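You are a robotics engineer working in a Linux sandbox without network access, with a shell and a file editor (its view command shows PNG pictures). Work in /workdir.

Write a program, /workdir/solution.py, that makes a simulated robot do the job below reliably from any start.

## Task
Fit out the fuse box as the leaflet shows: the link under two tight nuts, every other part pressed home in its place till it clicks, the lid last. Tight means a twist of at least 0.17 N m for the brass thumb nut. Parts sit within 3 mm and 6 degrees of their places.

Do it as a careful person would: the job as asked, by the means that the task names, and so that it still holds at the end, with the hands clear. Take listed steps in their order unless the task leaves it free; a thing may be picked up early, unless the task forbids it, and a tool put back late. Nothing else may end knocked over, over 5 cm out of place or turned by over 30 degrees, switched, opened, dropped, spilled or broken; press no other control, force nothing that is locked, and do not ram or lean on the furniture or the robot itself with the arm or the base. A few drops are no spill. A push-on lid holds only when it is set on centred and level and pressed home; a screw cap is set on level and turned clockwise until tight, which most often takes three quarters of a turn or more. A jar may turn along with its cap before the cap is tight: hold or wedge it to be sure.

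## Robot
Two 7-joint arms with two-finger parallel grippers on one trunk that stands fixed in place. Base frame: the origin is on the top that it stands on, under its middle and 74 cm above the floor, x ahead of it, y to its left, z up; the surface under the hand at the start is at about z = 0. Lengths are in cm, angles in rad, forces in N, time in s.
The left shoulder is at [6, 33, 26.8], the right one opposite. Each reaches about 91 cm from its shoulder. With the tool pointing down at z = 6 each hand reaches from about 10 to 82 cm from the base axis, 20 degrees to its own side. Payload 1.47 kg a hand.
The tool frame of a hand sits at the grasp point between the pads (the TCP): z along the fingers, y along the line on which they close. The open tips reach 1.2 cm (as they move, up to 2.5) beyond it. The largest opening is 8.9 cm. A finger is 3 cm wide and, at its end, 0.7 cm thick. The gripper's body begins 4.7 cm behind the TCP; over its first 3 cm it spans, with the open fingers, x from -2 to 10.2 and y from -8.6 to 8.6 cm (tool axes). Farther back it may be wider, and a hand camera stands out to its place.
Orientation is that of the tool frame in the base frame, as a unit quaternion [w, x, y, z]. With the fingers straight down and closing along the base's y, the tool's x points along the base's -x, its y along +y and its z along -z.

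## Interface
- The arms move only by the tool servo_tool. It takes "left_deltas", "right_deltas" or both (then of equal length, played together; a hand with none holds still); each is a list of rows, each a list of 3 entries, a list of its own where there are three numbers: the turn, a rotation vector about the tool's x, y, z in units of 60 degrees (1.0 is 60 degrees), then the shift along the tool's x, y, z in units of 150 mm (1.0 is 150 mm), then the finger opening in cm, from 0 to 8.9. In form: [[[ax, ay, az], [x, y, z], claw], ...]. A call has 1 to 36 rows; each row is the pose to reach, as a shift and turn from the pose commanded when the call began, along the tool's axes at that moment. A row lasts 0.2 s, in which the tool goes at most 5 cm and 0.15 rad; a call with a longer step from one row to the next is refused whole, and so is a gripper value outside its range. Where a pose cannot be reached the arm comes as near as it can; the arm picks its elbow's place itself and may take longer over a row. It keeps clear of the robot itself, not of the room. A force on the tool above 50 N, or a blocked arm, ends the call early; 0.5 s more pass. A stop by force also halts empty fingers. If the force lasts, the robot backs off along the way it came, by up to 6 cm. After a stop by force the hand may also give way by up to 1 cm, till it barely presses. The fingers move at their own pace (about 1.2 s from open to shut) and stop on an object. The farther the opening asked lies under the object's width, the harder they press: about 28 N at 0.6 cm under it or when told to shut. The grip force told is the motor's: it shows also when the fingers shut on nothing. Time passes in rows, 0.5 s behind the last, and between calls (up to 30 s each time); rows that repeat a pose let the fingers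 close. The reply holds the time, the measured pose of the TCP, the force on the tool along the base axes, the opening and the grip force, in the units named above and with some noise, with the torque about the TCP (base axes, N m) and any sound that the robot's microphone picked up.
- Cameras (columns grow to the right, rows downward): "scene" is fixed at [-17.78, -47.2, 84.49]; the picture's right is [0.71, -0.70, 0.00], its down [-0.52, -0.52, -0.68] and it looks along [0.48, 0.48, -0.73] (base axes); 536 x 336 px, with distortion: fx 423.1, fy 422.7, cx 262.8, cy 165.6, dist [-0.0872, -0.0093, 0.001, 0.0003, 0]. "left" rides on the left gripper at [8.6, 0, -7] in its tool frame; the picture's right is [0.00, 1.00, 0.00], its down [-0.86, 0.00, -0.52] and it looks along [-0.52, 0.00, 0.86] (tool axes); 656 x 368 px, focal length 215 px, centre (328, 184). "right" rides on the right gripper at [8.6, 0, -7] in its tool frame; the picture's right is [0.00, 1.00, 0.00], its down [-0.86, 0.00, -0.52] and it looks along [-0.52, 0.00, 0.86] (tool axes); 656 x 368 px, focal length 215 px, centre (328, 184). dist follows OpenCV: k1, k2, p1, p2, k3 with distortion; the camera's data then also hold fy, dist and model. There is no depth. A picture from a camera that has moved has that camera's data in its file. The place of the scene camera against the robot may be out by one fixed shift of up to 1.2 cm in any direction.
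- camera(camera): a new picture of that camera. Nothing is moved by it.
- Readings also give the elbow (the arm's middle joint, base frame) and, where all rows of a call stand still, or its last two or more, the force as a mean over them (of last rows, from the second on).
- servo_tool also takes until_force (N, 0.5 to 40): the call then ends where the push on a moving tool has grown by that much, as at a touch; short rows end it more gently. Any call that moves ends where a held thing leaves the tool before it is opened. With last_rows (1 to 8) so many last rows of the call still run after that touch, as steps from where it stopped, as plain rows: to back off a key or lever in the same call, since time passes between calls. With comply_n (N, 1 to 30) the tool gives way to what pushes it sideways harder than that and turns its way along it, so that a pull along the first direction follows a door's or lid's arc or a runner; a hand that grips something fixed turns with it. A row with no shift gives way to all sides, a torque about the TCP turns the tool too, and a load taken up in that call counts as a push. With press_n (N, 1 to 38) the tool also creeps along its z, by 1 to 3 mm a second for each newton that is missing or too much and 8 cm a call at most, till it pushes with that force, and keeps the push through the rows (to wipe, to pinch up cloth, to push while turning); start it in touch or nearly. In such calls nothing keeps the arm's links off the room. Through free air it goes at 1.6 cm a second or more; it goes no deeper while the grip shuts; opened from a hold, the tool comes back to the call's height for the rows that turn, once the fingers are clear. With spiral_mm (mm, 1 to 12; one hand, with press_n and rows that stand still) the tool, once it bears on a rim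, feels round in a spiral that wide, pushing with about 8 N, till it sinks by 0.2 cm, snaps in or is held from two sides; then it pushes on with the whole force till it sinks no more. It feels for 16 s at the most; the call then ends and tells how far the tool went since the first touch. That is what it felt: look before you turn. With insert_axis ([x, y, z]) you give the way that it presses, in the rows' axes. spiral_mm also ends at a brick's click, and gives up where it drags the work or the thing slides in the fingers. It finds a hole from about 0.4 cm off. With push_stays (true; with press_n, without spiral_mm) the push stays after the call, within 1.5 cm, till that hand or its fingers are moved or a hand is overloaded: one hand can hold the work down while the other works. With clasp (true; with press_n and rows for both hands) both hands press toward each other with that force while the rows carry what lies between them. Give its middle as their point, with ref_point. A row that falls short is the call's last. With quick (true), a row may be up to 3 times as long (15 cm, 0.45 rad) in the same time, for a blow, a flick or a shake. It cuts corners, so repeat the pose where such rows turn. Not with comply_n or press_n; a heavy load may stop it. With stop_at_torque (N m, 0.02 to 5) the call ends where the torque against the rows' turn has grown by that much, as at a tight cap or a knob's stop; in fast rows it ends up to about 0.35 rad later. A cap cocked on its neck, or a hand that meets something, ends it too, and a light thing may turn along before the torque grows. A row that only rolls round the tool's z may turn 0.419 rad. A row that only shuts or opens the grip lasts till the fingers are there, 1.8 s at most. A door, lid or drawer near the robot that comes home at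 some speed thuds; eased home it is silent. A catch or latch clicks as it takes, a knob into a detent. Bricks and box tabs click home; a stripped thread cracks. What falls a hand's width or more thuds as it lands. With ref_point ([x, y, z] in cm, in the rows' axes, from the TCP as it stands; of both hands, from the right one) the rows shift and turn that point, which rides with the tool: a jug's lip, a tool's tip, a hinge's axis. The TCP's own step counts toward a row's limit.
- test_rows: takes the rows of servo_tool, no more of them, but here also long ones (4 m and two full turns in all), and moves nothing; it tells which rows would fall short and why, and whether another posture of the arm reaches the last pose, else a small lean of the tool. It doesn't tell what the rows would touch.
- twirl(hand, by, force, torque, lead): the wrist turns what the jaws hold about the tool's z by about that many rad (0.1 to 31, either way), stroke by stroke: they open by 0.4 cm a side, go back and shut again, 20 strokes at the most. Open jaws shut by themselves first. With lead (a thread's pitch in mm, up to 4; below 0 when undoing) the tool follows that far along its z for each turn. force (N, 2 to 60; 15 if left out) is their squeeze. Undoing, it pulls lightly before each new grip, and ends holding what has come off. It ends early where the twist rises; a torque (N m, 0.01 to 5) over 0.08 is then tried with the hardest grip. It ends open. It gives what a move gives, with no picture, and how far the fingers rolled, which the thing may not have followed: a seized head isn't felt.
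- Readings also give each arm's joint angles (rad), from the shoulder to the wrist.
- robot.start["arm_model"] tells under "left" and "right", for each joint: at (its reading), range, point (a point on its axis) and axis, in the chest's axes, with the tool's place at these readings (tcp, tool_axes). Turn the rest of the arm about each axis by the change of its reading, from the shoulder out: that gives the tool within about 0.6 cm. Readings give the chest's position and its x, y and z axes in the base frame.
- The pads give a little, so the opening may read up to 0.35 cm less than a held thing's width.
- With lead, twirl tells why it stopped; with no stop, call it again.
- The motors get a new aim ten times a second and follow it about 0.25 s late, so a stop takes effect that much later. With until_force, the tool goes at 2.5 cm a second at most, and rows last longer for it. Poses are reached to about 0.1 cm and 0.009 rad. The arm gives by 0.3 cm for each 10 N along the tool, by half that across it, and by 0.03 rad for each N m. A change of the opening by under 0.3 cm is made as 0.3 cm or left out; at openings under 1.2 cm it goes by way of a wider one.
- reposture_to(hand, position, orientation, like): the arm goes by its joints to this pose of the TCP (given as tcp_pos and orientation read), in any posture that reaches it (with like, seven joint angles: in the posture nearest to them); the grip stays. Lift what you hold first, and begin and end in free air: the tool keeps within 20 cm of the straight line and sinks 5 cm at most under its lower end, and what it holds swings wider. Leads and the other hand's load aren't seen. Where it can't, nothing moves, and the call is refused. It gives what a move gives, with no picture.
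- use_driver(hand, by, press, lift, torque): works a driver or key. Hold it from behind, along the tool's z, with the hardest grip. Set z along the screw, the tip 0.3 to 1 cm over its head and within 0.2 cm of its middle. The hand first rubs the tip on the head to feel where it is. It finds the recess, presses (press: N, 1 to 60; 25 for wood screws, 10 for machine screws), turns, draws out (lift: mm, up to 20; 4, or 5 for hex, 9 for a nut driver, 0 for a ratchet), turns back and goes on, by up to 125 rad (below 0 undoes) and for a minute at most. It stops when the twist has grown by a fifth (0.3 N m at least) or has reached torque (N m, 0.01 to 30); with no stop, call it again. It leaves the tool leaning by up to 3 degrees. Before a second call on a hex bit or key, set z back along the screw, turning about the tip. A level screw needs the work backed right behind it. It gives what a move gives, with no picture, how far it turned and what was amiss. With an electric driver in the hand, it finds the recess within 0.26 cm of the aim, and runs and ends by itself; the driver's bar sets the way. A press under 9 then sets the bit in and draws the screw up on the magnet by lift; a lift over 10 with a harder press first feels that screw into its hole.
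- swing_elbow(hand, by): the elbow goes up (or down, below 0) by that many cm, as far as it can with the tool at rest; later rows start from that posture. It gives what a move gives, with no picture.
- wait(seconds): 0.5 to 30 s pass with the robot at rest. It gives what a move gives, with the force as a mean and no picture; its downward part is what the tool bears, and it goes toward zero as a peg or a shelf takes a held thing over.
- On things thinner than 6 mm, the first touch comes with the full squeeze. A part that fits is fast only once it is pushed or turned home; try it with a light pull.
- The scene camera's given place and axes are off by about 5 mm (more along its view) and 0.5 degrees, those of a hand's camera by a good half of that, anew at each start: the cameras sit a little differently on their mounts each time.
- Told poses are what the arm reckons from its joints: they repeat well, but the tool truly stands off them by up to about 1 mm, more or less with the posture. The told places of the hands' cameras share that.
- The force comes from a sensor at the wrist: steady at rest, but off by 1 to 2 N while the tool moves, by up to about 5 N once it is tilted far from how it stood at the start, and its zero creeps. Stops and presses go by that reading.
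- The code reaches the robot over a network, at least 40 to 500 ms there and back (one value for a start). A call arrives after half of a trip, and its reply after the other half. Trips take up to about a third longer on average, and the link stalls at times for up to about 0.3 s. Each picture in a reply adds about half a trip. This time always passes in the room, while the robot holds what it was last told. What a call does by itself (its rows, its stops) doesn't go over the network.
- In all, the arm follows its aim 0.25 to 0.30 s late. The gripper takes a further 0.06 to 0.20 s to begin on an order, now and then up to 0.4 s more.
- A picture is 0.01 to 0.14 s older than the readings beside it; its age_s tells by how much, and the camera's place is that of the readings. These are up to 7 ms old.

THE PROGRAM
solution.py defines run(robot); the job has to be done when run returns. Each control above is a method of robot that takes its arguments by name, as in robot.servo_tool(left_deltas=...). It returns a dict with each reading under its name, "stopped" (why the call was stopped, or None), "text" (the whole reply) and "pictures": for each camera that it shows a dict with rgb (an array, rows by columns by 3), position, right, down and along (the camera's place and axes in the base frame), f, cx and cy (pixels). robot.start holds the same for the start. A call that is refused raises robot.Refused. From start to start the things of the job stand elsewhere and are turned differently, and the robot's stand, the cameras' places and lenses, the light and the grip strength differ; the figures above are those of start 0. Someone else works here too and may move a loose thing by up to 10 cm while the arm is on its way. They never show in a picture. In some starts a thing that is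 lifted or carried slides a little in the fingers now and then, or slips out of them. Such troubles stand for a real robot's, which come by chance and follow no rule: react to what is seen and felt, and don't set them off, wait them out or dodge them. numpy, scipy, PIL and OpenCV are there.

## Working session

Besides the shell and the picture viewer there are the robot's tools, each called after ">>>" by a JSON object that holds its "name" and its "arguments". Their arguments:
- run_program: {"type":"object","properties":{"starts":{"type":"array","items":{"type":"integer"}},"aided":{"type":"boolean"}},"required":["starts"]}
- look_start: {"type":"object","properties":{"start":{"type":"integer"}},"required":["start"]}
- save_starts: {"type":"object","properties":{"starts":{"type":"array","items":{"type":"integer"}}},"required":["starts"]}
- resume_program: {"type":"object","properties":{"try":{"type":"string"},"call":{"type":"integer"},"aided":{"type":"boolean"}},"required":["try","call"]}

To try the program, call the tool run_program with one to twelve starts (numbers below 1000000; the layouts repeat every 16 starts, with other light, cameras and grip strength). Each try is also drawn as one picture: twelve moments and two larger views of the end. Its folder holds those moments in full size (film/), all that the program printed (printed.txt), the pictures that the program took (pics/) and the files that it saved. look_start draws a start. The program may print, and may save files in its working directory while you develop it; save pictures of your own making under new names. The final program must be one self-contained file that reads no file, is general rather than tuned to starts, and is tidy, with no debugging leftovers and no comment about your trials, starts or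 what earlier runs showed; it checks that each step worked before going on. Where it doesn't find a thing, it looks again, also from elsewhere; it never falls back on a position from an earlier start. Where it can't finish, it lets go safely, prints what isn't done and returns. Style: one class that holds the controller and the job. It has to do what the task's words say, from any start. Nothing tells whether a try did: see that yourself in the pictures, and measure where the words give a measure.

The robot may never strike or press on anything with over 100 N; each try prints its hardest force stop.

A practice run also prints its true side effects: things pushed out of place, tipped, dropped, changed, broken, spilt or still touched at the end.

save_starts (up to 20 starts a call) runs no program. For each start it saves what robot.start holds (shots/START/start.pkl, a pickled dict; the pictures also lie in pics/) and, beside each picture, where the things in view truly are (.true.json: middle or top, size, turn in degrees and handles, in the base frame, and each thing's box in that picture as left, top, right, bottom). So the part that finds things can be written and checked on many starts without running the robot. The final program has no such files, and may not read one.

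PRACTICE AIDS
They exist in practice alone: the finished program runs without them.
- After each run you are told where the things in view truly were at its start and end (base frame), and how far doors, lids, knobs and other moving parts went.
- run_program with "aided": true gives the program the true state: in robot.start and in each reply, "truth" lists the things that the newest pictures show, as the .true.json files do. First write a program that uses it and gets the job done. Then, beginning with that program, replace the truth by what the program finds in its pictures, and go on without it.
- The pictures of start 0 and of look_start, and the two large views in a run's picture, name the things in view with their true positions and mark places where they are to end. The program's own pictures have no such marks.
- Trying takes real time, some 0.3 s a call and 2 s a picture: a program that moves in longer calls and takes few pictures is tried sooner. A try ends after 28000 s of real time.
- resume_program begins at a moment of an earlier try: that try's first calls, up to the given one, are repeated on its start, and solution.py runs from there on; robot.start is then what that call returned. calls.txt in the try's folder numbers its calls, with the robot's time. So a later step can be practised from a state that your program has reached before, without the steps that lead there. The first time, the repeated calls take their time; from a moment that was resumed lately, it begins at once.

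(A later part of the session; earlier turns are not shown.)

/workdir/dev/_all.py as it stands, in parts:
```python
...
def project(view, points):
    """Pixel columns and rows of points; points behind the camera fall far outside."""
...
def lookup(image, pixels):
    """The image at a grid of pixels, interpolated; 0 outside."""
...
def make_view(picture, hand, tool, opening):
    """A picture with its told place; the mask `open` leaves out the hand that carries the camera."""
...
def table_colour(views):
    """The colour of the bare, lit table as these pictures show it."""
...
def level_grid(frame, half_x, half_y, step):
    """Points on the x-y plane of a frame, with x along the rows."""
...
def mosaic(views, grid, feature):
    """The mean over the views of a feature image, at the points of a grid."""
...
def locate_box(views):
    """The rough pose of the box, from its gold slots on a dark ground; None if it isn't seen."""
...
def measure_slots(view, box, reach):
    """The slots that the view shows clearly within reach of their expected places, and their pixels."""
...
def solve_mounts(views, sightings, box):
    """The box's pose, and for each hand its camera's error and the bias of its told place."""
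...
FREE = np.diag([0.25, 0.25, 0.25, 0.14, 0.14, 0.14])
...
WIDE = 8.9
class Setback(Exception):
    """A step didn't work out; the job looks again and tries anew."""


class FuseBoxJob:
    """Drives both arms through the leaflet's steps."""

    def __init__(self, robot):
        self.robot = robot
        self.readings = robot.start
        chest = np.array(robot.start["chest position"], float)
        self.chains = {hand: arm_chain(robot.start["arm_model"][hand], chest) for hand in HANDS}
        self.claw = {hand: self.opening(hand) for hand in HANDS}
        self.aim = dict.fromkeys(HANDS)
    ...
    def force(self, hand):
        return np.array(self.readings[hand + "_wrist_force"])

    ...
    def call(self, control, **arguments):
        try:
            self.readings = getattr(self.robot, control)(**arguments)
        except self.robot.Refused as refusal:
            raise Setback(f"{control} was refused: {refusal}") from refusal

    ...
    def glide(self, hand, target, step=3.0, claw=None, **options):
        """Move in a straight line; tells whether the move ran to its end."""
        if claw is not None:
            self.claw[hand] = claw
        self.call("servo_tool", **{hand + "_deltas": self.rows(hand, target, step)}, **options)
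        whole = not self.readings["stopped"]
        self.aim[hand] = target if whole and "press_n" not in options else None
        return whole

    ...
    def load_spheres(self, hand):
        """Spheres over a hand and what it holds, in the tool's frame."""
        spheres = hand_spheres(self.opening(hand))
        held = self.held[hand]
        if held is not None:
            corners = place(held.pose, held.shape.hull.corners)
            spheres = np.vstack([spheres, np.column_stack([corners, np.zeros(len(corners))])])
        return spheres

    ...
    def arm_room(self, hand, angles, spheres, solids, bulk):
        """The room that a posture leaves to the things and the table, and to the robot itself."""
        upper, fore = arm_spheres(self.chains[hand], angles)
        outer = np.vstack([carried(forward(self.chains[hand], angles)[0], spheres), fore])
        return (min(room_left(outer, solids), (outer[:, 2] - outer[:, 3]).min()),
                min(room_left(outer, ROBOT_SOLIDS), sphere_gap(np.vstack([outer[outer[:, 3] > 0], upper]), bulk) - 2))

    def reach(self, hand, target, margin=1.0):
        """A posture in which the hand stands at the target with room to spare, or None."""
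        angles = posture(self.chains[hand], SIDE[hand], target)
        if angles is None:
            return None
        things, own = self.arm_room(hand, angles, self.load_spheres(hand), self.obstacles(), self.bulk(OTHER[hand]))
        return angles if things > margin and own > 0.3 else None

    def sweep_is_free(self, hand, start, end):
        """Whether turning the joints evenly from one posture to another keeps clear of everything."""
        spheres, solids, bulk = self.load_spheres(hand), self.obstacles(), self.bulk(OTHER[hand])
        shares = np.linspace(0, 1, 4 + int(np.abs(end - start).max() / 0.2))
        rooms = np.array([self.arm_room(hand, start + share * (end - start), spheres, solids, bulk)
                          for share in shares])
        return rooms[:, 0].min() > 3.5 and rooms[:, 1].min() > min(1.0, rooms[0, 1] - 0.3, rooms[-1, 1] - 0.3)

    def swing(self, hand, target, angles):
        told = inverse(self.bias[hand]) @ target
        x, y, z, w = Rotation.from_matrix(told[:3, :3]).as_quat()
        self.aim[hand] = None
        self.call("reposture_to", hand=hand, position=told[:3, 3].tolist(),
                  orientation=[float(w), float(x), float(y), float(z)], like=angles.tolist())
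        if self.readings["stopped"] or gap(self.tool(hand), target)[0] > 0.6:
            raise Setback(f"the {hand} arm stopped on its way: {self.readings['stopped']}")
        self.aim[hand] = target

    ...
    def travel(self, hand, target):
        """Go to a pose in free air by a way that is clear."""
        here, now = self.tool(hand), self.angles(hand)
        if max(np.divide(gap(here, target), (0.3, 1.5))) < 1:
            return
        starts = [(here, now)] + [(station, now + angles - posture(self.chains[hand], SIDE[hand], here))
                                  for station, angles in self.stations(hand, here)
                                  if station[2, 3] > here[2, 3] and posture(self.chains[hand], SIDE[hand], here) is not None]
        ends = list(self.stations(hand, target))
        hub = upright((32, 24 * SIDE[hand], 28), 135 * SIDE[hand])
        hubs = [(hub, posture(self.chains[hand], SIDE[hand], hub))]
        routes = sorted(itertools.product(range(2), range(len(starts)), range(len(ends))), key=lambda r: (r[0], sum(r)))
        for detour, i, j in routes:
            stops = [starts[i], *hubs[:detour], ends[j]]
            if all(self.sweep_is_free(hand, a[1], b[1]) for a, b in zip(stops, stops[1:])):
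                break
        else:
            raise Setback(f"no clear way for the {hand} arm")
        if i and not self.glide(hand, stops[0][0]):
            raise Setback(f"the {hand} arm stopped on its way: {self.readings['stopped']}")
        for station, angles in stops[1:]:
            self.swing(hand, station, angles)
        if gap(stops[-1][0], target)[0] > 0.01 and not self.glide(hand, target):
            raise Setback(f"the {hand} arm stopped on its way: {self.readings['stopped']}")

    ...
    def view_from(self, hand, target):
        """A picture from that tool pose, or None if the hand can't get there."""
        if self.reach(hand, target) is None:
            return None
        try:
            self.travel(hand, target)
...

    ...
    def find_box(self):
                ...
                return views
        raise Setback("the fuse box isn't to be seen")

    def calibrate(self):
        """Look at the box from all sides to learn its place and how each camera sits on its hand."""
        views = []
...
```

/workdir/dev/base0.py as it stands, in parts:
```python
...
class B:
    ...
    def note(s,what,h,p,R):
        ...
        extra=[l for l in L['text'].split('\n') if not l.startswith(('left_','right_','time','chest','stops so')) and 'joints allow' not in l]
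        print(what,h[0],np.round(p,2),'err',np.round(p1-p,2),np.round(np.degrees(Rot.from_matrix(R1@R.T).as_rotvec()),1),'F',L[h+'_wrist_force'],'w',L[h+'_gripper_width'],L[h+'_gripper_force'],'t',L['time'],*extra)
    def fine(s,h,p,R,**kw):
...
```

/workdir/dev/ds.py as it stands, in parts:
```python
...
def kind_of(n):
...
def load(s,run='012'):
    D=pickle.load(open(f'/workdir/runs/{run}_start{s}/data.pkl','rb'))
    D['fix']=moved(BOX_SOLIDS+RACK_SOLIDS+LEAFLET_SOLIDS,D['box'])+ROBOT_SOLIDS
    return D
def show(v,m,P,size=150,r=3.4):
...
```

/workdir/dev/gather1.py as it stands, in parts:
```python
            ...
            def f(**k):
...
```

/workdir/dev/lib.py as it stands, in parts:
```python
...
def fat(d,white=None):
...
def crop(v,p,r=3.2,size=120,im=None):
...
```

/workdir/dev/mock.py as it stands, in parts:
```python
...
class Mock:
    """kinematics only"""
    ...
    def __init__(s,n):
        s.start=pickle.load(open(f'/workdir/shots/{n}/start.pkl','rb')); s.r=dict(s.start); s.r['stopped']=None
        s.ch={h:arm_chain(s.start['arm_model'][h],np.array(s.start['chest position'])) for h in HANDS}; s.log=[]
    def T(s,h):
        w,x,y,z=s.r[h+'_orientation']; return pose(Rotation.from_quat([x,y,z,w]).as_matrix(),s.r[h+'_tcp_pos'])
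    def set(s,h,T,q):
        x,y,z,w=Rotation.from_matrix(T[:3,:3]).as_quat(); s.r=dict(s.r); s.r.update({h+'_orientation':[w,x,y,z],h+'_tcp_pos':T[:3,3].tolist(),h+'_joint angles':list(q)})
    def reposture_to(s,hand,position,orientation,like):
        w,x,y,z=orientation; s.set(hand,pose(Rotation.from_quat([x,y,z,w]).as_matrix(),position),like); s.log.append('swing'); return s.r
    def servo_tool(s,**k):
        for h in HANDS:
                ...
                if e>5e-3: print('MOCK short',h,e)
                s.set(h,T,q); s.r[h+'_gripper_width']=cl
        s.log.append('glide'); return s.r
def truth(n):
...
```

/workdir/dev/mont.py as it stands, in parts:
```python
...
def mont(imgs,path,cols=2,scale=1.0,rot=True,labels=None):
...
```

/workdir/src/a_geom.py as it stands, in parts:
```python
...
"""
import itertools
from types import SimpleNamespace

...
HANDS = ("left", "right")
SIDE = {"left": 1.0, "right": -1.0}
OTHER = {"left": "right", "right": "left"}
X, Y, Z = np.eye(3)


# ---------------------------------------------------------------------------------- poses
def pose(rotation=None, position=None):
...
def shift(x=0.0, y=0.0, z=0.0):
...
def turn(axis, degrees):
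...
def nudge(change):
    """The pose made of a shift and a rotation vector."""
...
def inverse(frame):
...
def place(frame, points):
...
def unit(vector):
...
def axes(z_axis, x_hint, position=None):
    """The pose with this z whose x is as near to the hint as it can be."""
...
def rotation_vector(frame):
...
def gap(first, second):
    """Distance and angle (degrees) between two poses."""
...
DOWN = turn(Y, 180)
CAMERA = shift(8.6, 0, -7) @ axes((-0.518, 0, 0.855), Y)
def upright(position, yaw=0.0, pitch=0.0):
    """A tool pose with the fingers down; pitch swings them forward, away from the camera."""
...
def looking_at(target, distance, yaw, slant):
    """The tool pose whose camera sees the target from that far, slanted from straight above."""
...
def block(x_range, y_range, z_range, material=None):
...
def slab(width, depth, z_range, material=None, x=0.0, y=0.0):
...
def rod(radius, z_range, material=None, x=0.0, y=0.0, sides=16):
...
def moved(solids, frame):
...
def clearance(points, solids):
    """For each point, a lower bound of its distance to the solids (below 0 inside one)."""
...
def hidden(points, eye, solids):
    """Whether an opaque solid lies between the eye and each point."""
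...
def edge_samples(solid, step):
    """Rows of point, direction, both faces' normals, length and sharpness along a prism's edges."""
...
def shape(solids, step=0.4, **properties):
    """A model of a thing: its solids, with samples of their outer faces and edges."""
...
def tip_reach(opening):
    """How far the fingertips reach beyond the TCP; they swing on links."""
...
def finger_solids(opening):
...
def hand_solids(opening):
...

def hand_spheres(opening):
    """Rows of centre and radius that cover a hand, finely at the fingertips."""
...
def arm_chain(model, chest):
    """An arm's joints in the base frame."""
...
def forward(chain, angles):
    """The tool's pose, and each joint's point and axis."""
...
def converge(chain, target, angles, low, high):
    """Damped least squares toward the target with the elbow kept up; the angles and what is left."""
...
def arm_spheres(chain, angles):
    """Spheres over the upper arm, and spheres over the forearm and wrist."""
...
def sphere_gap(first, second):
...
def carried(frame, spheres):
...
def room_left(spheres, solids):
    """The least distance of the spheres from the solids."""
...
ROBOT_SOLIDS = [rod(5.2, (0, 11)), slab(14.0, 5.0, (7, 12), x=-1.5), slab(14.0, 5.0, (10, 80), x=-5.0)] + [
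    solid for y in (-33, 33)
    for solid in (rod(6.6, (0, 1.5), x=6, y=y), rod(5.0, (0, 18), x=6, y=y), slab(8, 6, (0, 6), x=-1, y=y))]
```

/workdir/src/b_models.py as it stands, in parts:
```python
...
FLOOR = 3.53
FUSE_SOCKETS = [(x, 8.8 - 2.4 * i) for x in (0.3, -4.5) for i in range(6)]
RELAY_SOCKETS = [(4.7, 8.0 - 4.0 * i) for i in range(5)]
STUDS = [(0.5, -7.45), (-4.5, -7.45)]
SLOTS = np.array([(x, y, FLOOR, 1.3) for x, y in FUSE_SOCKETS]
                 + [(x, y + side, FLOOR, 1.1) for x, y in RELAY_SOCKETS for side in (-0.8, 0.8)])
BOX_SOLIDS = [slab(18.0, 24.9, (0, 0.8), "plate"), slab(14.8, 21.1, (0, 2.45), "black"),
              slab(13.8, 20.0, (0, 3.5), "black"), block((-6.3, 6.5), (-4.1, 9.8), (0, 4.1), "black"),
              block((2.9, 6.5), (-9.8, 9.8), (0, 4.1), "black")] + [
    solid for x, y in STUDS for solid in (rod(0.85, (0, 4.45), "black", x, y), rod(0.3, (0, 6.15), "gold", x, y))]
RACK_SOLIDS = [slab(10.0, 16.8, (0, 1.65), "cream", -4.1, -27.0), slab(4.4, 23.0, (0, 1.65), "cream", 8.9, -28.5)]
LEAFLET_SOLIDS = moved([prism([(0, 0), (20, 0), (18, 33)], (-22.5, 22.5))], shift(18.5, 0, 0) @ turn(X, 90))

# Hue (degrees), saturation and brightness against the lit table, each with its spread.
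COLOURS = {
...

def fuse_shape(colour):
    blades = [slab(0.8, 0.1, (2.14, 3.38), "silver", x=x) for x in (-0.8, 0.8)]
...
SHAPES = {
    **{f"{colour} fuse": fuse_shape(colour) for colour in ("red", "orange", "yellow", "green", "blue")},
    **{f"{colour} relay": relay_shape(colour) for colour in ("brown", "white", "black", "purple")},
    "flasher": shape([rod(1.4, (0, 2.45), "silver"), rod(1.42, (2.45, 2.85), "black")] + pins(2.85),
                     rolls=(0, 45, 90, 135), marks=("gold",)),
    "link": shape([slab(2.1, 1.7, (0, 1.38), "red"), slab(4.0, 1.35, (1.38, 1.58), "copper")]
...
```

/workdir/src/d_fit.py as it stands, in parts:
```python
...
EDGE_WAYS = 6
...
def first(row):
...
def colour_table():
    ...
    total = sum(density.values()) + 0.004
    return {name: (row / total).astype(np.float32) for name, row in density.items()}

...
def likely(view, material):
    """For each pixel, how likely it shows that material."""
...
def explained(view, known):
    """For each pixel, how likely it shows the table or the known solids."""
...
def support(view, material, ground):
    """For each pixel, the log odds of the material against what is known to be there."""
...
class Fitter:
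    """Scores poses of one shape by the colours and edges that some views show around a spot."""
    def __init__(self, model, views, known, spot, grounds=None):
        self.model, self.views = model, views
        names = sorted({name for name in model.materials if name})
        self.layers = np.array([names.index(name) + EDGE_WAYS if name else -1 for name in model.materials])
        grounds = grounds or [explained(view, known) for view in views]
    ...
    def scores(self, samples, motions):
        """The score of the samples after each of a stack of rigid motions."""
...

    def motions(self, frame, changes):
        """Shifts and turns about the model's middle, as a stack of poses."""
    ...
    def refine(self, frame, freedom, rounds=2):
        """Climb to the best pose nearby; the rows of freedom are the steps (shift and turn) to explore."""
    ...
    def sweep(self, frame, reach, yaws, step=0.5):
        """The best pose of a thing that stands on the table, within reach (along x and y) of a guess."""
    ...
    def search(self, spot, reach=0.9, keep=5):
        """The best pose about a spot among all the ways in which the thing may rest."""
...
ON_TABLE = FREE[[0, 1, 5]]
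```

```bash
cd /workdir && ./py - <<'E'
s=open('src/b_models.py').read()
a=s.index('RACK_SOLIDS ='); b=s.index('# Hue (degrees)')
s=s[:a]+'''WALL = block((39.5, 60), (-150, 150), (0, 150))

'''+s[b:]
s=s.rstrip()[:-1]+'''    "lid": shape([slab(1.44, 5.9, (0, 1.7), "grey"), slab(14.25, 20.6, (1.7, 6.6), "clear")], 0.6,
                 rolls=(), marks=("grey",)),
}


def rack_shape(width, depth, slots, length):
    return shape([slab(width, depth, (0, 1.65), "cream")]
                 + [slab(length, 0.3, (-0.01, 1.0), None, x, y) for x, y in slots], 0.7)


# What stands about the box: each shape with its usual pose in the box's frame.
RACKS = [(rack_shape(10.0, 16.8, itertools.product((-2.5, 2.5), np.arange(-7, 7.1, 2.8)), 2.6),
          shift(-4.1, -27.0, 1.65) @ DOWN),
         (rack_shape(4.4, 23.0, [(0, 4.6 * i + side) for i in range(-2, 3) for side in (-0.8, 0.8)], 2.2),
          shift(8.9, -28.5, 1.65) @ DOWN)]
LEAFLET = (shape([slab(18.0, 42.2, (0, 0.05), "white", x=-9.5), slab(6.9, 9.6, (-0.02, 0.04), "black", -5.0, -13.4)], 1.0),
           shift(18.6, 0, 0) @ turn(Y, -59.5) @ DOWN)
LEAFLET_STAND = block((-32, 0), (-21.4, 21.4), (-0.1, 14))


'''
open('src/b_models.py','w').write(s)
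s=open('src/d_fit.py').read()
s=s.replace('''    def motions(self''','''    def merits(self, frame):
        """How well the views bear out a pose: the mean strength of its edges, and of its chief colour."""
        samples = self.samples(frame)
        chief = self.names.index(self.model.marks[0]) + EDGE_WAYS
        means = []
        for low, high, least in ((0, EDGE_WAYS - 1, 15), (chief, chief, 0.8)):
            chosen = [(points, layers, weights * (layers >= low) * (layers <= high)) for points, layers, weights in samples]
            total = sum(weights @ lookup(view.open, project(view, points)[None])[0]
                        for view, (points, _, weights) in zip(self.views, chosen) if len(points))
            means.append(self.scores(chosen, np.eye(4)[None])[0] / max(total, least))
        return means

    def motions(self''')
s=s.replace("        names = sorted({name for name in model.materials if name})\n","        self.names = names = sorted({name for name in model.materials if name})\n")
s+='''def sees(view, spot, solids):
    return lookup(view.open, project(view, spot)[None, None])[0, 0] > 0.5 and not hidden(spot[None], view.frame[:3, 3], solids)[0]


def nearest_views(views, spot, solids, count):
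    """Indices of the views that show a spot best."""
    def cost(i):
        local = place(inverse(views[i].frame), spot)
        return np.linalg.norm(local) * (1 + np.abs(local[:2]).max() / max(local[2], 1) / 3)

    return sorted((i for i, view in enumerate(views) if sees(view, spot, solids)), key=cost)[:count]


def surface(grid, solids):
    """The grid, raised onto the low things that stand on the table."""
    flat = grid.reshape(-1, 3).copy()
    for solid in solids:
        top = solid.corners[:, 2].max()
        if top < 5:
            inside = clearance(flat * (1, 1, 0) + (0, 0, top - 0.02), [solid]) < 0
            flat[inside, 2] = np.maximum(flat[inside, 2], top)
    return flat.reshape(grid.shape)


def peaks(image, count):
    """Indices of the strongest blobs of about a part's size."""
    image = cv2.GaussianBlur(image, (0, 0), 2.0) - cv2.GaussianBlur(image, (0, 0), 8.0)
    rows, columns = np.nonzero((image >= cv2.dilate(image, np.ones((9, 9)))) & (image > 0.03))
    return [(rows[i], columns[i]) for i in np.argsort(-image[rows, columns])[:count]]


def settle(fitter, frame):
    """The pose made level if the thing seems to rest flat on the table, else as it is."""
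    model = fitter.model
    up = frame[2, :3]
    if model.rolls == ROUND and abs(up[2]) < 0.5:
        face, depth = unit(up * (1, 1, 0)), model.size[0] / 2
    else:
        axis = np.abs(up).argmax()
        face, depth = np.eye(3)[axis] * np.sign(up[axis]), model.size[axis] / 2
    middle = place(frame, model.middle)
    if face @ up < np.cos(np.radians(11)) or abs(middle[2] - depth) > 0.3:
        return frame
    level = nudge([0, 0, 0, *np.cross(frame[:3, :3] @ face, Z)]) @ pose(frame[:3, :3])
    level = shift(middle[0], middle[1], depth) @ level @ shift(*-model.middle)
    freedom = [*ON_TABLE, *([np.r_[0, 0, 0, level[:3, 2] * 0.2]] if model.rolls == ROUND else [])]
    score, level = fitter.refine(level, np.array(freedom) * 0.5)
    return level if score > 0.9 * fitter.score(frame) else frame


def examine(kind, views, known, spot, grounds=None, reach=0.9):
    """The thing of that kind as the views show it about a spot."""
    fitter = Fitter(SHAPES[kind], views, known, spot, grounds)
    if kind == "lid":
        score, frame = fitter.sweep(shift(spot[0], spot[1], fitter.model.size[2]) @ DOWN, (2, 2), range(0, 180, 6))
    else:
        score, frame = fitter.search(spot, reach)
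        frame = settle(fitter, frame)
    edges, colour = fitter.merits(frame)
    return SimpleNamespace(kind=kind, shape=fitter.model, pose=frame, middle=place(frame, fitter.model.middle),
                           score=score / len(views), merit=edges * min(1.0, (colour + 0.4) / 0.9), edges=edges, colour=colour)


def solids_of(things):
    return [solid for thing in things for solid in moved(thing.shape.solids, thing.pose)]


def detect(views, known, wanted, grid):
    """The wanted things (a list of kinds) that the views show over a grid on the table."""
    found, wanted, tried = [], list(wanted), []
    ground_grid = surface(grid, known) + 0.9 * Z
    for _ in range(3):
        solids = known + solids_of(found)
        grounds = [explained(view, solids) for view in views]
        candidates = []
        for kind in sorted(set(wanted)):
            spots = grid + 6 * Z if kind == "lid" else ground_grid
            clues = {id(view): sum(np.maximum(support(view, mark, ground), 0) for mark in SHAPES[kind].marks)
                     for view, ground in zip(views, grounds)}
            for index in peaks(mosaic(views, spots, lambda view: clues[id(view)]), wanted.count(kind) + 1):
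                chosen = nearest_views(views, spots[index], known, 4)
                if len(chosen) > 1:
                    candidates.append(examine(kind, [views[i] for i in chosen], solids, spots[index],
                                              [grounds[i] for i in chosen], 1.2))
        count = len(found)
        for thing in sorted(candidates, key=lambda thing: -thing.merit):
            tried.append(thing)
            if thing.kind in wanted and thing.merit > 0.1 and all(
                    np.linalg.norm(thing.middle - other.middle) > 1.6 for other in found):
                found.append(thing)
                wanted.remove(thing.kind)
        if not wanted or len(found) == count:
            break
    detect.tried = tried
    return found


def locate_fixture(model, guess, views, known, reach):
    """The pose of a rack or the leaflet, which stand near their usual places."""
    spot = place(guess, model.middle)
    chosen = [views[i] for i in nearest_views(views, spot + Z, [], 4)]
    fitter = Fitter(model, chosen, known, spot)
    return fitter.sweep(guess, reach, range(-15, 16, 3), 0.7)[1]


'''
open('src/d_fit.py','w').write(s)
s=open('src/b_models.py').read()
s=s.replace('rolls=(0, 45, 90, 135), marks=("gold",)','rolls=ROUND, marks=("silver", "gold")').replace('def fuse_shape','ROUND = (0, 45, 90, 135)\n\n\ndef fuse_shape')
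open('src/b_models.py','w').write(s)
s=open('dev/ds.py').read()
s=s.replace("    D['fix']=moved(BOX_SOLIDS+RACK_SOLIDS+LEAFLET_SOLIDS,D['box'])+ROBOT_SOLIDS\n","    D['fix']=moved(BOX_SOLIDS+[WALL]+[x for m,P in RACKS for x in moved(m.solids[:1],P)]+moved([LEAFLET_STAND],LEAFLET[1]),D['box'])+ROBOT_SOLIDS\n")
open('dev/ds.py','w').write(s)
E
cat > dev/survey_test.py <<'E'
from ds import *
from mock import truth
ALL=[k for k in SHAPES for _ in range(2 if k=='nut' or k.endswith(' fuse') else 1)]
for s in map(int,sys.argv[1:]):
    D=load(s); vs=[fat(d,D['white']) for d in D['survey']+D['cal'][::2]]; B=D['box']; t0=time.time()
    known=moved(BOX_SOLIDS+[WALL],B)+ROBOT_SOLIDS; o=[]
    for (m,P),reach in zip(RACKS+[LEAFLET],((6,8),(6,8),(5,15))):
        Q=locate_fixture(m,B@P,vs,known,reach); d=inverse(B)@Q@inverse(P)@shift(*P[:3,3]); o.append((d[:2,3]-P[:2,3]).round(1).tolist()+[np.degrees(rotation_vector(d)[2]).round(1).item()])
        known=known+moved(m.solids if m is not LEAFLET[0] else [LEAFLET_STAND],Q)
    t1=time.time()
    grid=level_grid(shift((B[0,3]+33)/2,B[1,3]),(B[0,3]+39)/2,55,.4)
    F=detect(vs,known,ALL,grid); T={(t['name'],tuple(t['centre'])):t for t in truth(s)+[t for t,_ in D['close']]}
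    print('start',s,o,'%.0f %.0f'%(t1-t0,time.time()-t1),len(F))
    def err(f): return min([np.linalg.norm(f.middle-t['centre']) for t in T.values() if kind_of(t['name'])==f.kind],default=9)
    print('  ',' | '.join(f'{f.kind} {f.edges:.2f} {f.colour:.1f} e{err(f):.2f}' for f in F))
    print('   rest',' | '.join(f'{f.kind} {f.edges:.2f} {f.colour:.1f} e{err(f):.1f}' for f in sorted(detect.tried,key=lambda f:-f.merit) if not any(f is g for g in F) and err(f)>.5 and f.merit>.07))
    pickle.dump([(f.kind,f.pose) for f in F],open(f'dev/found{s}.pkl','wb'))
E
(./py dev/survey_test.py 3 6 > /tmp/o1 2>&1 &  ./py dev/survey_test.py 7 10 > /tmp/o2 2>&1; wait); cat /tmp/o1 /tmp/o2
```

```text
start 3 [[0.0, 0.0, -0.2], [0.0, 0.0, 0.0], [0.1, 0.0, 0.0]] 2 28 18
   blue fuse 0.33 3.0 e0.14 | green fuse 0.32 3.0 e0.10 | orange fuse 0.31 2.4 e0.09 | red fuse 0.29 2.9 e24.87 | green fuse 0.29 2.8 e0.12 | yellow fuse 0.28 2.7 e0.13 | blue fuse 0.27 2.9 e17.63 | red fuse 0.27 2.8 e0.09 | nut 0.27 2.3 e0.25 | nut 0.25 2.9 e0.26 | link 0.24 2.7 e0.10 | orange fuse 0.21 2.4 e0.14 | brown relay 0.21 2.3 e0.13 | yellow fuse 0.20 2.3 e0.14 | lid 0.20 2.3 e9.00 | black relay 0.20 0.9 e0.06 | purple relay 0.17 2.2 e0.07 | white relay 0.21 0.1 e0.11
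   rest flasher 0.14 0.2 e32.2 | white relay 0.20 -0.0 e39.2 | red fuse 0.09 2.2 e46.6 | puller 0.14 0.1 e9.0 | puller 0.14 0.1 e9.0 | puller 0.14 0.1 e9.0 | nut 0.08 1.6 e43.4 | orange fuse 0.11 0.2 e23.5
start 6 [[0.1, -0.0, -0.1], [0.0, 0.0, 0.0], [-1.2, 2.6, -3.8]] 2 21 18
   red fuse 0.35 2.9 e11.62 | blue fuse 0.34 2.9 e0.10 | yellow fuse 0.33 2.8 e0.11 | blue fuse 0.33 2.9 e42.30 | green fuse 0.32 2.9 e0.09 | green fuse 0.31 2.8 e0.11 | link 0.30 2.4 e0.11 | orange fuse 0.30 2.5 e0.10 | brown relay 0.29 2.2 e0.05 | black relay 0.28 1.9 e0.09 | orange fuse 0.27 2.9 e0.13 | nut 0.27 2.3 e0.13 | red fuse 0.27 2.9 e0.02 | nut 0.25 2.7 e0.10 | purple relay 0.24 2.6 e0.07 | yellow fuse 0.22 2.6 e0.12 | lid 0.20 2.4 e9.00 | puller 0.19 0.5 e9.00
   rest red fuse 0.14 2.2 e42.0 | nut 0.10 2.1 e24.3 | orange fuse 0.21 0.0 e12.0 | yellow fuse 0.11 0.2 e12.7
start 7 [[0.0, 0.0, -0.2], [-0.0, 0.0, 0.0], [0.1, 0.2, -0.0]] 3 21 18
   green fuse 0.38 2.8 e0.09 | orange fuse 0.35 2.7 e0.11 | green fuse 0.33 2.8 e0.07 | red fuse 0.33 3.0 e0.12 | red fuse 0.32 3.0 e0.08 | blue fuse 0.31 3.0 e0.08 | yellow fuse 0.30 2.3 e0.09 | yellow fuse 0.29 2.6 e0.11 | blue fuse 0.29 3.0 e0.08 | purple relay 0.28 2.9 e0.08 | orange fuse 0.26 2.8 e0.08 | brown relay 0.26 1.3 e0.06 | nut 0.25 1.7 e0.18 | link 0.24 2.7 e0.01 | nut 0.21 2.1 e0.08 | black relay 0.21 2.0 e0.12 | lid 0.18 2.4 e9.00 | puller 0.16 0.4 e9.00
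   rest nut 0.12 1.6 e44.6 | red fuse 0.10 2.1 e9.5 | flasher 0.09 0.4 e71.8 | white relay 0.08 0.5 e50.6
start 10 [[-0.0, -0.0, -0.2], [-0.1, -0.0, -0.0], [0.1, 0.1, -0.2]] 2 29 17
   green fuse 0.35 2.8 e0.10 | blue fuse 0.31 2.9 e49.25 | red fuse 0.30 2.9 e0.09 | blue fuse 0.30 3.0 e0.09 | red fuse 0.29 2.9 e0.20 | yellow fuse 0.28 2.3 e0.11 | orange fuse 0.26 2.8 e0.10 | orange fuse 0.25 2.3 e0.07 | green fuse 0.25 2.8 e0.17 | yellow fuse 0.23 2.5 e0.32 | brown relay 0.23 2.2 e0.28 | nut 0.22 2.8 e0.16 | link 0.21 2.8 e0.03 | lid 0.18 2.6 e9.00 | nut 0.17 2.7 e0.14 | purple relay 0.17 2.9 e0.17 | black relay 0.25 1.6 e0.04
   rest orange fuse 0.17 0.2 e13.8 | white relay 0.25 0.0 e50.1 | nut 0.09 1.7 e44.1 | flasher 0.13 0.2 e39.2 | red fuse 0.08 2.4 e28.9 | puller 0.14 0.1 e9.0 | puller 0.14 0.1 e9.0 | puller 0.14 0.1 e9.0
```

```bash
cd /workdir && ./py - <<'E'
s=open('src/d_fit.py').read()
a=s.index('    def merits('); b=s.index('    def motions(')
s=s[:a]+'''    def merits(self, frame):
        """How well the views bear out a pose: the mean strength of its edges, and its share of right colours."""
        edges, length, agreed, area = 0.0, 0.0, 0.0, 0.0
        for view, stack, (points, layers, weights) in zip(self.views, self.stacks, self.samples(frame)):
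            if len(points):
                pixels = project(view, points)[None]
                weights = weights * lookup(view.open, pixels)[0]
                on_edge = layers < EDGE_WAYS
                edges += (weights * on_edge) @ lookup(stack, pixels + np.outer(layers, (0, len(view.open))))[0]
                length += weights @ on_edge
                area += weights @ ~on_edge
                for i, name in enumerate(self.names):
                    fits = np.minimum(3 * likely(view, name) / likely(view, "any"), 1)
                    agreed += (weights * (layers == EDGE_WAYS + i)) @ lookup(fits, pixels)[0]
        return edges / max(length, 30), agreed / max(area, 2)

'''+s[b:]
s=s.replace('''    return {name: (row / total).astype(np.float32) for name, row in density.items()}''','''    density["any"] = np.max(list(density.values()), axis=0) + 0.002
    return {name: (row / total).astype(np.float32) for name, row in density.items()}''')
s=s.replace("merit=edges * min(1.0, (colour + 0.4) / 0.9)","merit=edges * colour")
s=s.replace('''    for _ in range(3):
        solids = known + solids_of(found)''','''    for attempt in range(4):
        solids = known + solids_of(found)''')
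s=s.replace('''        for kind in sorted(set(wanted)):
''','''        for kind in sorted(set(wanted) - set(() if attempt else PALE)):
''').replace("if not wanted or len(found) == count:","if not wanted or attempt and len(found) == count:").replace("[grounds[i] for i in chosen], 1.2))","[grounds[i] for i in chosen], 1.5 if kind in PALE else 0.9))").replace("wanted.count(kind) + 1)","wanted.count(kind) + attempt + 1)")
open('src/d_fit.py','w').write(s)
s=open('src/b_models.py').read()
s=s.replace('''

def rack_shape''','''PALE = ("white relay", "flasher", "puller")


def rack_shape''',1)
open('src/b_models.py','w').write(s)
E
sed -i 's/{f.colour:.1f}/{f.colour:.2f}/g' dev/survey_test.py
(./py dev/survey_test.py 3 6 > /tmp/o1 2>&1 &  ./py dev/survey_test.py 7 10 > /tmp/o2 2>&1; wait); cat /tmp/o1 /tmp/o2 | sed 's/ fuse/F/g; s/ relay/R/g'
```

```text
start 3 [[0.0, 0.0, -0.2], [0.0, 0.0, 0.0], [0.1, 0.0, 0.0]] 2 25 19
   blueF 0.33 0.95 e0.14 | greenF 0.32 0.94 e0.10 | redF 0.29 0.96 e24.87 | greenF 0.29 0.93 e0.12 | blueF 0.27 0.94 e17.63 | orangeF 0.31 0.83 e0.09 | redF 0.27 0.93 e0.09 | nut 0.25 0.98 e0.26 | yellowF 0.28 0.86 e0.13 | link 0.24 0.96 e0.10 | nut 0.27 0.81 e0.25 | brownR 0.21 0.95 e0.13 | lid 0.20 0.96 e9.00 | orangeF 0.21 0.80 e0.14 | yellowF 0.20 0.78 e0.14 | whiteR 0.21 0.84 e0.11 | purpleR 0.17 0.88 e0.07 | blackR 0.20 0.66 e0.05 | flasher 0.12 0.83 e0.02
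   rest puller 0.14 0.62 e9.0 | puller 0.14 0.62 e9.0 | flasher 0.12 0.73 e40.5 | whiteR 0.20 0.40 e39.2 | whiteR 0.10 0.77 e40.1
start 6 [[0.1, -0.0, -0.1], [0.0, 0.0, 0.0], [-1.2, 2.6, -3.8]] 2 22 19
   redF 0.35 0.91 e11.62 | blueF 0.34 0.92 e0.10 | greenF 0.32 0.94 e0.09 | blueF 0.33 0.92 e42.30 | yellowF 0.33 0.91 e0.11 | greenF 0.31 0.94 e0.11 | brownR 0.29 0.96 e0.05 | link 0.30 0.93 e0.11 | nut 0.25 0.96 e0.10 | redF 0.27 0.89 e0.02 | orangeF 0.27 0.86 e0.13 | orangeF 0.30 0.79 e0.10 | blackR 0.28 0.82 e0.09 | purpleR 0.24 0.91 e0.07 | nut 0.27 0.80 e0.13 | yellowF 0.22 0.83 e0.12 | lid 0.20 0.86 e9.00 | whiteR 0.22 0.77 e0.10 | flasher 0.19 0.78 e0.04
   rest redF 0.14 0.76 e42.0 | flasher 0.14 0.75 e19.0 | whiteR 0.12 0.73 e19.0 | nut 0.10 0.77 e24.3
start 7 [[0.0, 0.0, -0.2], [-0.0, 0.0, 0.0], [0.1, 0.2, -0.0]] 3 21 20
   greenF 0.38 0.95 e0.09 | greenF 0.33 0.96 e0.07 | redF 0.33 0.97 e0.12 | orangeF 0.35 0.89 e0.11 | blueF 0.31 0.94 e0.08 | redF 0.32 0.90 e0.08 | blueF 0.29 0.93 e0.08 | purpleR 0.28 0.94 e0.08 | yellowF 0.29 0.86 e0.11 | yellowF 0.30 0.82 e0.09 | orangeF 0.26 0.89 e0.08 | link 0.24 0.98 e0.01 | brownR 0.26 0.79 e0.06 | blackR 0.21 0.92 e0.12 | nut 0.25 0.68 e0.18 | lid 0.18 0.98 e9.00 | nut 0.21 0.77 e0.08 | whiteR 0.21 0.78 e0.03 | flasher 0.20 0.79 e0.08 | puller 0.21 0.75 e9.00
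   rest whiteR 0.14 0.78 e23.7 | puller 0.16 0.60 e9.0 | puller 0.16 0.60 e9.0 | nut 0.12 0.68 e44.6 | redF 0.10 0.79 e9.5
start 10 [[-0.0, -0.0, -0.2], [-0.1, -0.0, -0.0], [0.1, 0.1, -0.2]] 2 34 19
   greenF 0.35 0.93 e0.10 | blueF 0.31 0.97 e49.25 | redF 0.30 0.94 e0.09 | blueF 0.30 0.92 e0.09 | redF 0.29 0.91 e0.20 | greenF 0.25 0.96 e0.17 | orangeF 0.26 0.91 e0.10 | nut 0.22 0.97 e0.16 | brownR 0.23 0.96 e0.28 | yellowF 0.28 0.75 e0.11 | link 0.21 0.97 e0.03 | orangeF 0.25 0.79 e0.07 | yellowF 0.23 0.80 e0.32 | lid 0.18 0.98 e9.00 | nut 0.17 0.96 e0.14 | purpleR 0.17 0.83 e0.17 | blackR 0.25 0.75 e0.04 | whiteR 0.20 0.86 e0.10 | puller 0.17 0.89 e9.00
   rest flasher 0.13 0.74 e14.5 | puller 0.14 0.65 e9.0 | puller 0.14 0.65 e9.0 | whiteR 0.25 0.29 e50.1
```

```bash
cd /workdir && cat > /tmp/t.py <<'E'
from ds import *
ims=[];F=[]
for s in (3,6,7,10):
    D=load(s); c=place(D['box'],(-6.6,-34,3.2)); al=[d for t,cl in D['close'] for d in cl]+D['survey']
    al=[fat(d,D['white']) for d in sorted(al,key=lambda d:np.linalg.norm(d['frame'][:3,3]-c))[:14]]
    vs=[al[i] for i in nearest_views(al,c,D['fix'],4)]
    P=D['box']@shift(-6.6,-34,4.7)@DOWN; f=Fitter(SHAPES['puller'],vs,D['fix'],c); F.append([f,P])
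def mk(p): return shape([slab(p['hw'],p['hn'],(0,p['h']),'white'),slab(p['w'],p['n'],(p['h'],p['b']),'white')],.2)
p=dict(hw=1.6,hn=.9,h=2.0,w=2.8,n=.9,b=3.0)
def setm(p):
    m=mk(p)
    for f in F: f[0].model=m; f[0].layers=np.full(len(m.faces),6)
def tot(p):
    setm(p); S=0
    for f in F:
        for (pts,l,w),v,st in zip(f[0].samples(f[1]),f[0].views,f[0].stacks):
            e=l<EDGE_WAYS; px=project(v,pts[e]); px[:,1]+=l[e]*368
            if e.any(): S+=(lookup(st,px[None])[0]@w[e])
    return S
for st in (.1,.1,.05):
    for k in p:
        ds=np.arange(-4,5)*st; p[k]=round(float(max(.04,p[k]+ds[np.argmax([tot({**p,k:max(.04,p[k]+d)}) for d in ds])])),2)
    print(tot(p),p)
    for f in F: f[1]=f[0].refine(f[1],FREE[:3]*.3)[1]
for f,P in F:
    print(P[:3,3]); ims+=[x for v in f.views[:3] for x in (crop(v,place(P,f.model.middle),3,220),show(v,f.model,P,220,3))]
mont(ims,'v/a.png',6)
E
./py /tmp/t.py
```

```text
146.28216780329848 {'hw': 1.4, 'hn': 0.8, 'h': 2.2, 'w': 2.9, 'n': 0.9, 'b': 2.9}
171.46476527876698 {'hw': 1.5, 'hn': 0.8, 'h': 2.2, 'w': 2.9, 'n': 0.9, 'b': 2.8}
185.3754335093962 {'hw': 1.5, 'hn': 0.8, 'h': 2.1, 'w': 2.9, 'n': 0.9, 'b': 2.8}
[ 28.398 -20.942   4.605]
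[ 28.451 -61.01    4.629]
[ 28.381 -11.006   4.601]
[ 28.431 -20.991   4.615]
```

View /workdir/v/a.png

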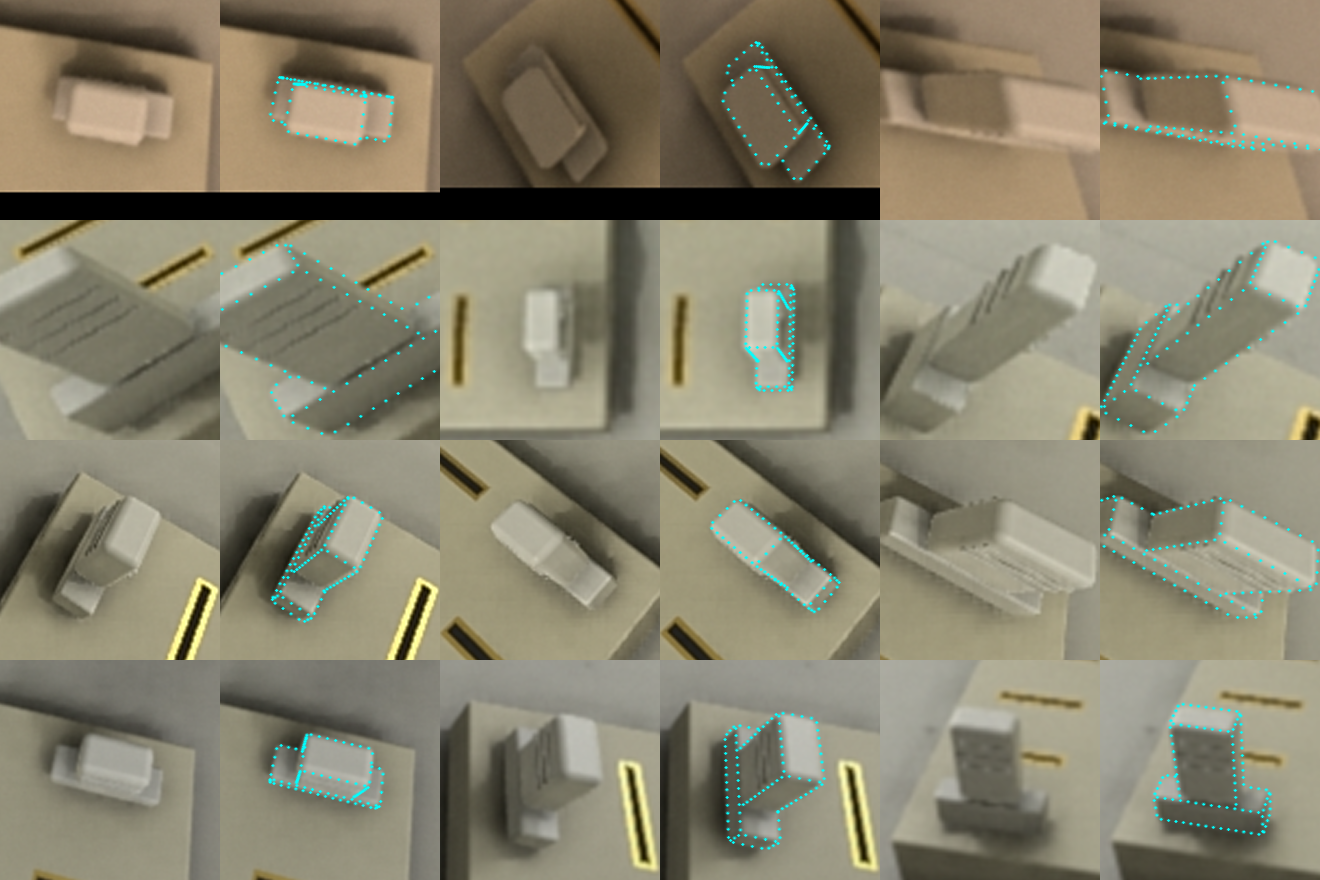

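```bash
cd /workdir && ./py - <<'E'
s=open('src/b_models.py').read()
a=s.index('ROUND = (')
b=s.index('def rack_shape')
s=s[:a]+'''def part(solids, marks, grip, depth, rolls=(0,), step=0.4):
    """A part whose first solid is its body; set in, it is held along the axis grip, that deep from its top."""
    return shape(solids, step, marks=marks, grip=grip, depth=depth, rolls=rolls, round=solids[0].smooth)


def blades(start, material):
    return [slab(0.8, 0.1, (start, start + 1.24), material, x=x) for x in (-0.8, 0.8)]


def pins(start):
    return [slab(0.64, 0.1, (start, start + 1.12), "gold", x, y) for x in (-0.65, 0.65) for y in (-0.8, 0.8)]


SHAPES = {
    **{f"{colour} fuse": part([slab(2.84, 0.86, (0, 2.14), colour)] + blades(2.14, "silver"), (colour,), Y, 0.9)
       for colour in ("red", "orange", "yellow", "green", "blue")},
    **{f"{colour} relay": part([slab(2.75, 2.75, (0, 2.55), colour)] + pins(2.55), (colour, "gold"), X, 1.1, (0, 90))
       for colour in ("brown", "white", "black", "purple")},
    "flasher": part([rod(1.4, (0, 2.45), "silver"), rod(1.42, (2.45, 2.85), "black")] + pins(2.85),
                    ("silver", "gold"), X, 1.2, (0, 45, 90, 135)),
    "puller": part([slab(1.5, 0.8, (0, 2.13), "white"), slab(2.85, 0.9, (2.13, 2.83), "white")] + blades(2.83, "white"),
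                   ("white",), Y, 1.3),
    "link": part([slab(2.1, 1.7, (0, 1.38), "red"), slab(4.0, 1.35, (1.38, 1.58), "copper")]
                 + [rod(0.96, (1.37, 1.59), "copper", x) for x in (-2.5, 2.5)]
                 + [rod(0.35, (1.35, 1.61), None, x) for x in (-2.5, 2.5)], ("copper",), Y, 1.2),
    "nut": part([rod(1.1, (0, 1.44), "gold"), rod(0.3, (-0.02, 1.46))], ("gold",), Y, 0.9, step=0.3),
    "lid": part([slab(1.44, 5.9, (0, 1.7), "grey"), slab(14.25, 20.6, (1.7, 6.6), "clear")], ("grey",), X, 1.45, step=0.6),
}
PALE = ("white relay", "flasher", "puller")


def step(kind, x, y, base):
    """A part's place: its kind, and its pose in the box's frame when its body rests at that height."""
    model = SHAPES[kind]
    length = model.size[2] if kind in ("link", "nut", "lid") else max(
        solid.corners[:, 2].max() for solid in model.solids if np.ptp(solid.corners[:, 1]) > 0.5)
    return SimpleNamespace(kind=kind, seat=shift(x, y, base + length) @ DOWN)


def row(kinds, sockets):
    return [step(kind, *socket, 3.62) for kind, socket in zip(kinds, sockets) if kind]


# The leaflet's steps in their order; each row of sockets runs from left to right.
LEAFLET_STEPS = [
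    [step("link", -2.0, -7.45, 4.45)],
    [step("nut", *stud, 4.65) for stud in STUDS],
    row(("brown relay", "white relay", "flasher", "black relay", "purple relay"), RELAY_SOCKETS),
    row(("red fuse", "yellow fuse", "green fuse", "blue fuse", "orange fuse", "puller"), FUSE_SOCKETS[:6]),
    row(("green fuse", "orange fuse", None, "yellow fuse", "red fuse", "blue fuse"), FUSE_SOCKETS[6:]),
    [step("lid", 0.0, 0.0, 2.45)],
]


'''+s[b:]
open('src/b_models.py','w').write(s)
s=open('src/d_fit.py').read()
s=s.replace("model.rolls == ROUND and abs","model.round and abs").replace("if model.rolls == ROUND else","if model.round else")
s=s.replace("    detect.tried = tried\n","").replace("            tried.append(thing)\n","").replace("found, wanted, tried = [], list(wanted), []","found, wanted = [], list(wanted)")
s=s.replace("def detect(views, known, wanted, grid):","def detect(views, known, wanted, grid, mistakes):")
s=s.replace('''                    np.linalg.norm(thing.middle - other.middle) > 1.6 for other in found):''','''                    np.linalg.norm(thing.middle - other.middle) > 1.6
                    for other in found + [other for other in mistakes if other.kind == thing.kind]):''')
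s=s.replace('''    edges, colour = fitter.merits(frame)
    return SimpleNamespace(kind=kind, shape=fitter.model, pose=frame, middle=place(frame, fitter.model.middle),
                           score=score / len(views), merit=edges * colour, edges=edges, colour=colour)
''','''    return Thing(kind, frame, np.prod(fitter.merits(frame)))
''').replace("score, frame = fitter.sweep(shift(spot","_, frame = fitter.sweep(shift(spot").replace("        score, frame = fitter.search(spot, reach)\n        frame = settle(fitter, frame)\n","        frame = settle(fitter, fitter.search(spot, reach)[1])\n")
s=s.replace('''def sees(view''','''

class Thing:
    """A part at a pose, with how well the pictures bore that out."""

    def __init__(self, kind, frame, merit=1.0):
        self.kind, self.shape, self.pose, self.merit = kind, SHAPES[kind], frame, merit
        self.middle = place(frame, self.shape.middle)


def sees(view''').replace("\n\n\n\n\nclass Thing","\n\n\nclass Thing")
a=s.index('def settle('); b=s.index('def examine(')
s=s[:a]+'''def levelled(model, frame):
    """The nearest pose in which a thing rests flat on the table."""
    up = frame[2, :3]
    if model.round and abs(up[2]) < 0.7:
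        face, depth = unit(up * (1, 1, 0)), model.size[0] / 2
    else:
        axis = np.abs(up).argmax()
        face, depth = np.eye(3)[axis] * np.sign(up[axis]), model.size[axis] / 2
    normal, middle = frame[:3, :3] @ face, place(frame, model.middle)
    righting = turn(unit(np.cross(normal, Z)), np.degrees(np.arccos(min(normal[2], 1))))
    return shift(middle[0], middle[1], depth) @ righting @ pose(frame[:3, :3]) @ shift(*-model.middle)


def settle(fitter, frame):
    """The pose made level if the thing seems to rest flat on the table, else as it is."""
    model = fitter.model
    level = levelled(model, frame)
    distance, angle = gap(level @ shift(*model.middle), frame @ shift(*model.middle))
    if distance > 0.3 or angle > 11:
        return frame
    freedom = [*ON_TABLE, *([np.r_[0, 0, 0, level[:3, 2] * 0.2]] if model.round else [])]
    score, level = fitter.refine(level, np.array(freedom) * 0.5)
    return level if score > 0.88 * fitter.score(frame) else frame


'''+s[b:]
open('src/d_fit.py','w').write(s)
E
cat > src/d_grasp.py <<'E'
# -------------------------------------------------------------------------------- grasping

PAD = 1.5


def hold_width(model):
    return np.ptp(model.solids[0].corners @ model.grip)


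def top_grip(model, spin=0.0):
    """The tool's pose in a part's frame when it holds the part by its top to set it in."""
    return turn(Z, spin) @ axes(Z, np.cross(model.grip, Z), (0, 0, model.depth - tip_reach(hold_width(model))))


def spins(kind):
    """The turns about its own axis that leave a part the same."""
    return range(0, 360, 30 if kind == "nut" else 180)


def hand_room(tool, openings, solids):
    """The room that a hand leaves to the table and the solids."""
    spheres = carried(tool, np.vstack([hand_spheres(round(opening, 1)) for opening in openings]))
    return min(room_left(spheres, solids), (spheres[:, 2] - spheres[:, 3]).min())


def taking_spins(model, giver, width):
    """The top grips with which a second hand may take a part that the first holds so (in the part's frame)."""
    if giver[2, 0] < 0.5:
        return []
    solids = moved(hand_solids(width + 1.2), giver)
    result = []
    for spin in (0, 180):
        taker = top_grip(model, spin)
        spheres = carried(taker, hand_spheres(round(hold_width(model) + 1.2, 1)))
        fingertips = spheres[:, 3] == 0
        if (room_left(spheres[fingertips], moved(finger_solids(width), giver)) > 0.1
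                and room_left(spheres[~fingertips], solids) > 0.5 and taker[:3, 0] @ giver[:3, 2] > -0.5):
            result.append(spin)
    return result


def closing_axes(thing):
    """Lines (in the part's frame) along which the jaws may close on it, each with a cost."""
    up = thing.pose[2, :3]
    if not thing.shape.round:
        lines = [(X, 0.0), (Y, 0.0), (Z, 2.0)]
    elif abs(up[2]) < 0.7:
        lines = [(unit(np.cross(up, Z)), 0.0), (Z, 2.0)]
    else:
        lines = [(turn(Z, angle)[:3, 0], 0.0) for angle in range(0, 180, 30)]
    return [(line, cost) for line, cost in lines if abs(line @ up) < 0.6]


def side_grips(thing):
    """Tool poses in the part's frame that pinch its body, each with the width held and a cost."""
    model, up = thing.shape, thing.pose[2, :3]
    body = model.solids[0].corners
    low, high = body.min(0), body.max(0)
    size = np.array([0.8, 0.8, high[2] - low[2]]) if model.round else high - low
    cloud = (low + high) / 2 + size * np.array(list(itertools.product(np.linspace(-0.45, 0.45, 8), repeat=3)))
    for line, cost in closing_axes(thing):
        ends = (body if abs(line @ model.grip) > 0.9 and thing.kind == "link" else model.corners) @ line
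        width, area = np.ptp(ends), size.prod() / np.abs(line @ np.diag(size)).max()
        centre = (low + high) / 2
        centre = centre + line * ((ends.max() + ends.min()) / 2 - centre @ line)
        down = unit(line * (line @ up) - up)
        for sign, pitch, offset in itertools.product((1, -1), (0, 12, -12, 24, -24, 36, -36), np.arange(-2, 2.1, 0.25)):
            base = axes(down, np.cross(sign * line, down), centre) @ turn(Y, pitch) @ shift(offset, 0, 0)
            local = place(inverse(base), cloud)
            depths = local[np.abs(local[:, 0]) < PAD, 2]
            if len(depths):
                yield base, depths, area / len(cloud), width, cost + abs(pitch) / 20


def grasps(thing, solids):
    """All the ways to take a thing, cheapest first."""
    model, result = thing.shape, []
    span = np.linalg.norm(model.size) / 2
    close = [solid for solid in solids if clearance(thing.middle[None], [solid])[0] < span + 9]

    def consider(grip, width, cost, use, slacks):
        tool = thing.pose @ grip
        for slack in slacks:
            if width + slack <= WIDE and hand_room(tool, (width, width + slack), close) > 0.09:
                spare = hand_room(tool @ shift(z=-0.4), (width, width + slack), close)
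                cost += 6 * max(0.0, 0.45 - spare) + 1.5 * max(0.0, 1.2 - slack)
                result.append(SimpleNamespace(tool=tool, grip=grip, width=width, opening=width + slack, use=use, cost=cost))
                return True
        return False

    if thing.pose[2, 2] < -0.8:
        for spin in spins(thing.kind):
            consider(top_grip(model, spin), hold_width(model), 0.0, "set", (2.4 if thing.kind == "lid" else 1.2, 0.6))
    if thing.kind != "lid":
        for base, depths, piece, width, cost in side_grips(thing):
            tips = place(thing.pose @ base, [(x, y, 0) for x in (-PAD, PAD) for y in (-width / 2 - 1.3, width / 2 + 1.3)])
            deepest = min(depths.max() + 0.5, (tips[:, 2].min() - 0.12) / -(thing.pose @ base)[2, 2])
            for depth in deepest - np.array([0, 0.15, 0.3, 0.5, 0.8, 1.2]):
                area, grip = piece * (depths < depth).sum(), base @ shift(z=depth - tip_reach(width))
                if area < 0.42:
                    break
                if hand_room(thing.pose @ grip, (width,), close) > 0.09:
                    use = "pass" if thing.kind != "nut" and taking_spins(model, grip, width) else "move"
                    share = (depths < depth).sum() / 512
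                    consider(grip, width, cost + 2 * (1 - share) + 3 * max(0.0, 0.8 - area) + 6 * (use == "move"), use, (1.2, 0.6))
                    break
    return sorted(result, key=lambda grasp: grasp.cost)


E
./py - <<'E'
s=open('src/a_geom.py').read()
s=s.replace('import itertools\n','import functools\nimport itertools\n').replace('def hand_spheres(','@functools.cache\ndef hand_spheres(').replace('X, Y, Z = np.eye(3)\n','X, Y, Z = np.eye(3)\nWIDE = 8.9\n')
open('src/a_geom.py','w').write(s)
E
cat > src/e_motion.py <<'E'
# --------------------------------------------------------------------------------- the job

class Setback(Exception):
    """A step didn't work out; the job looks again and tries anew."""


def parking(hand):
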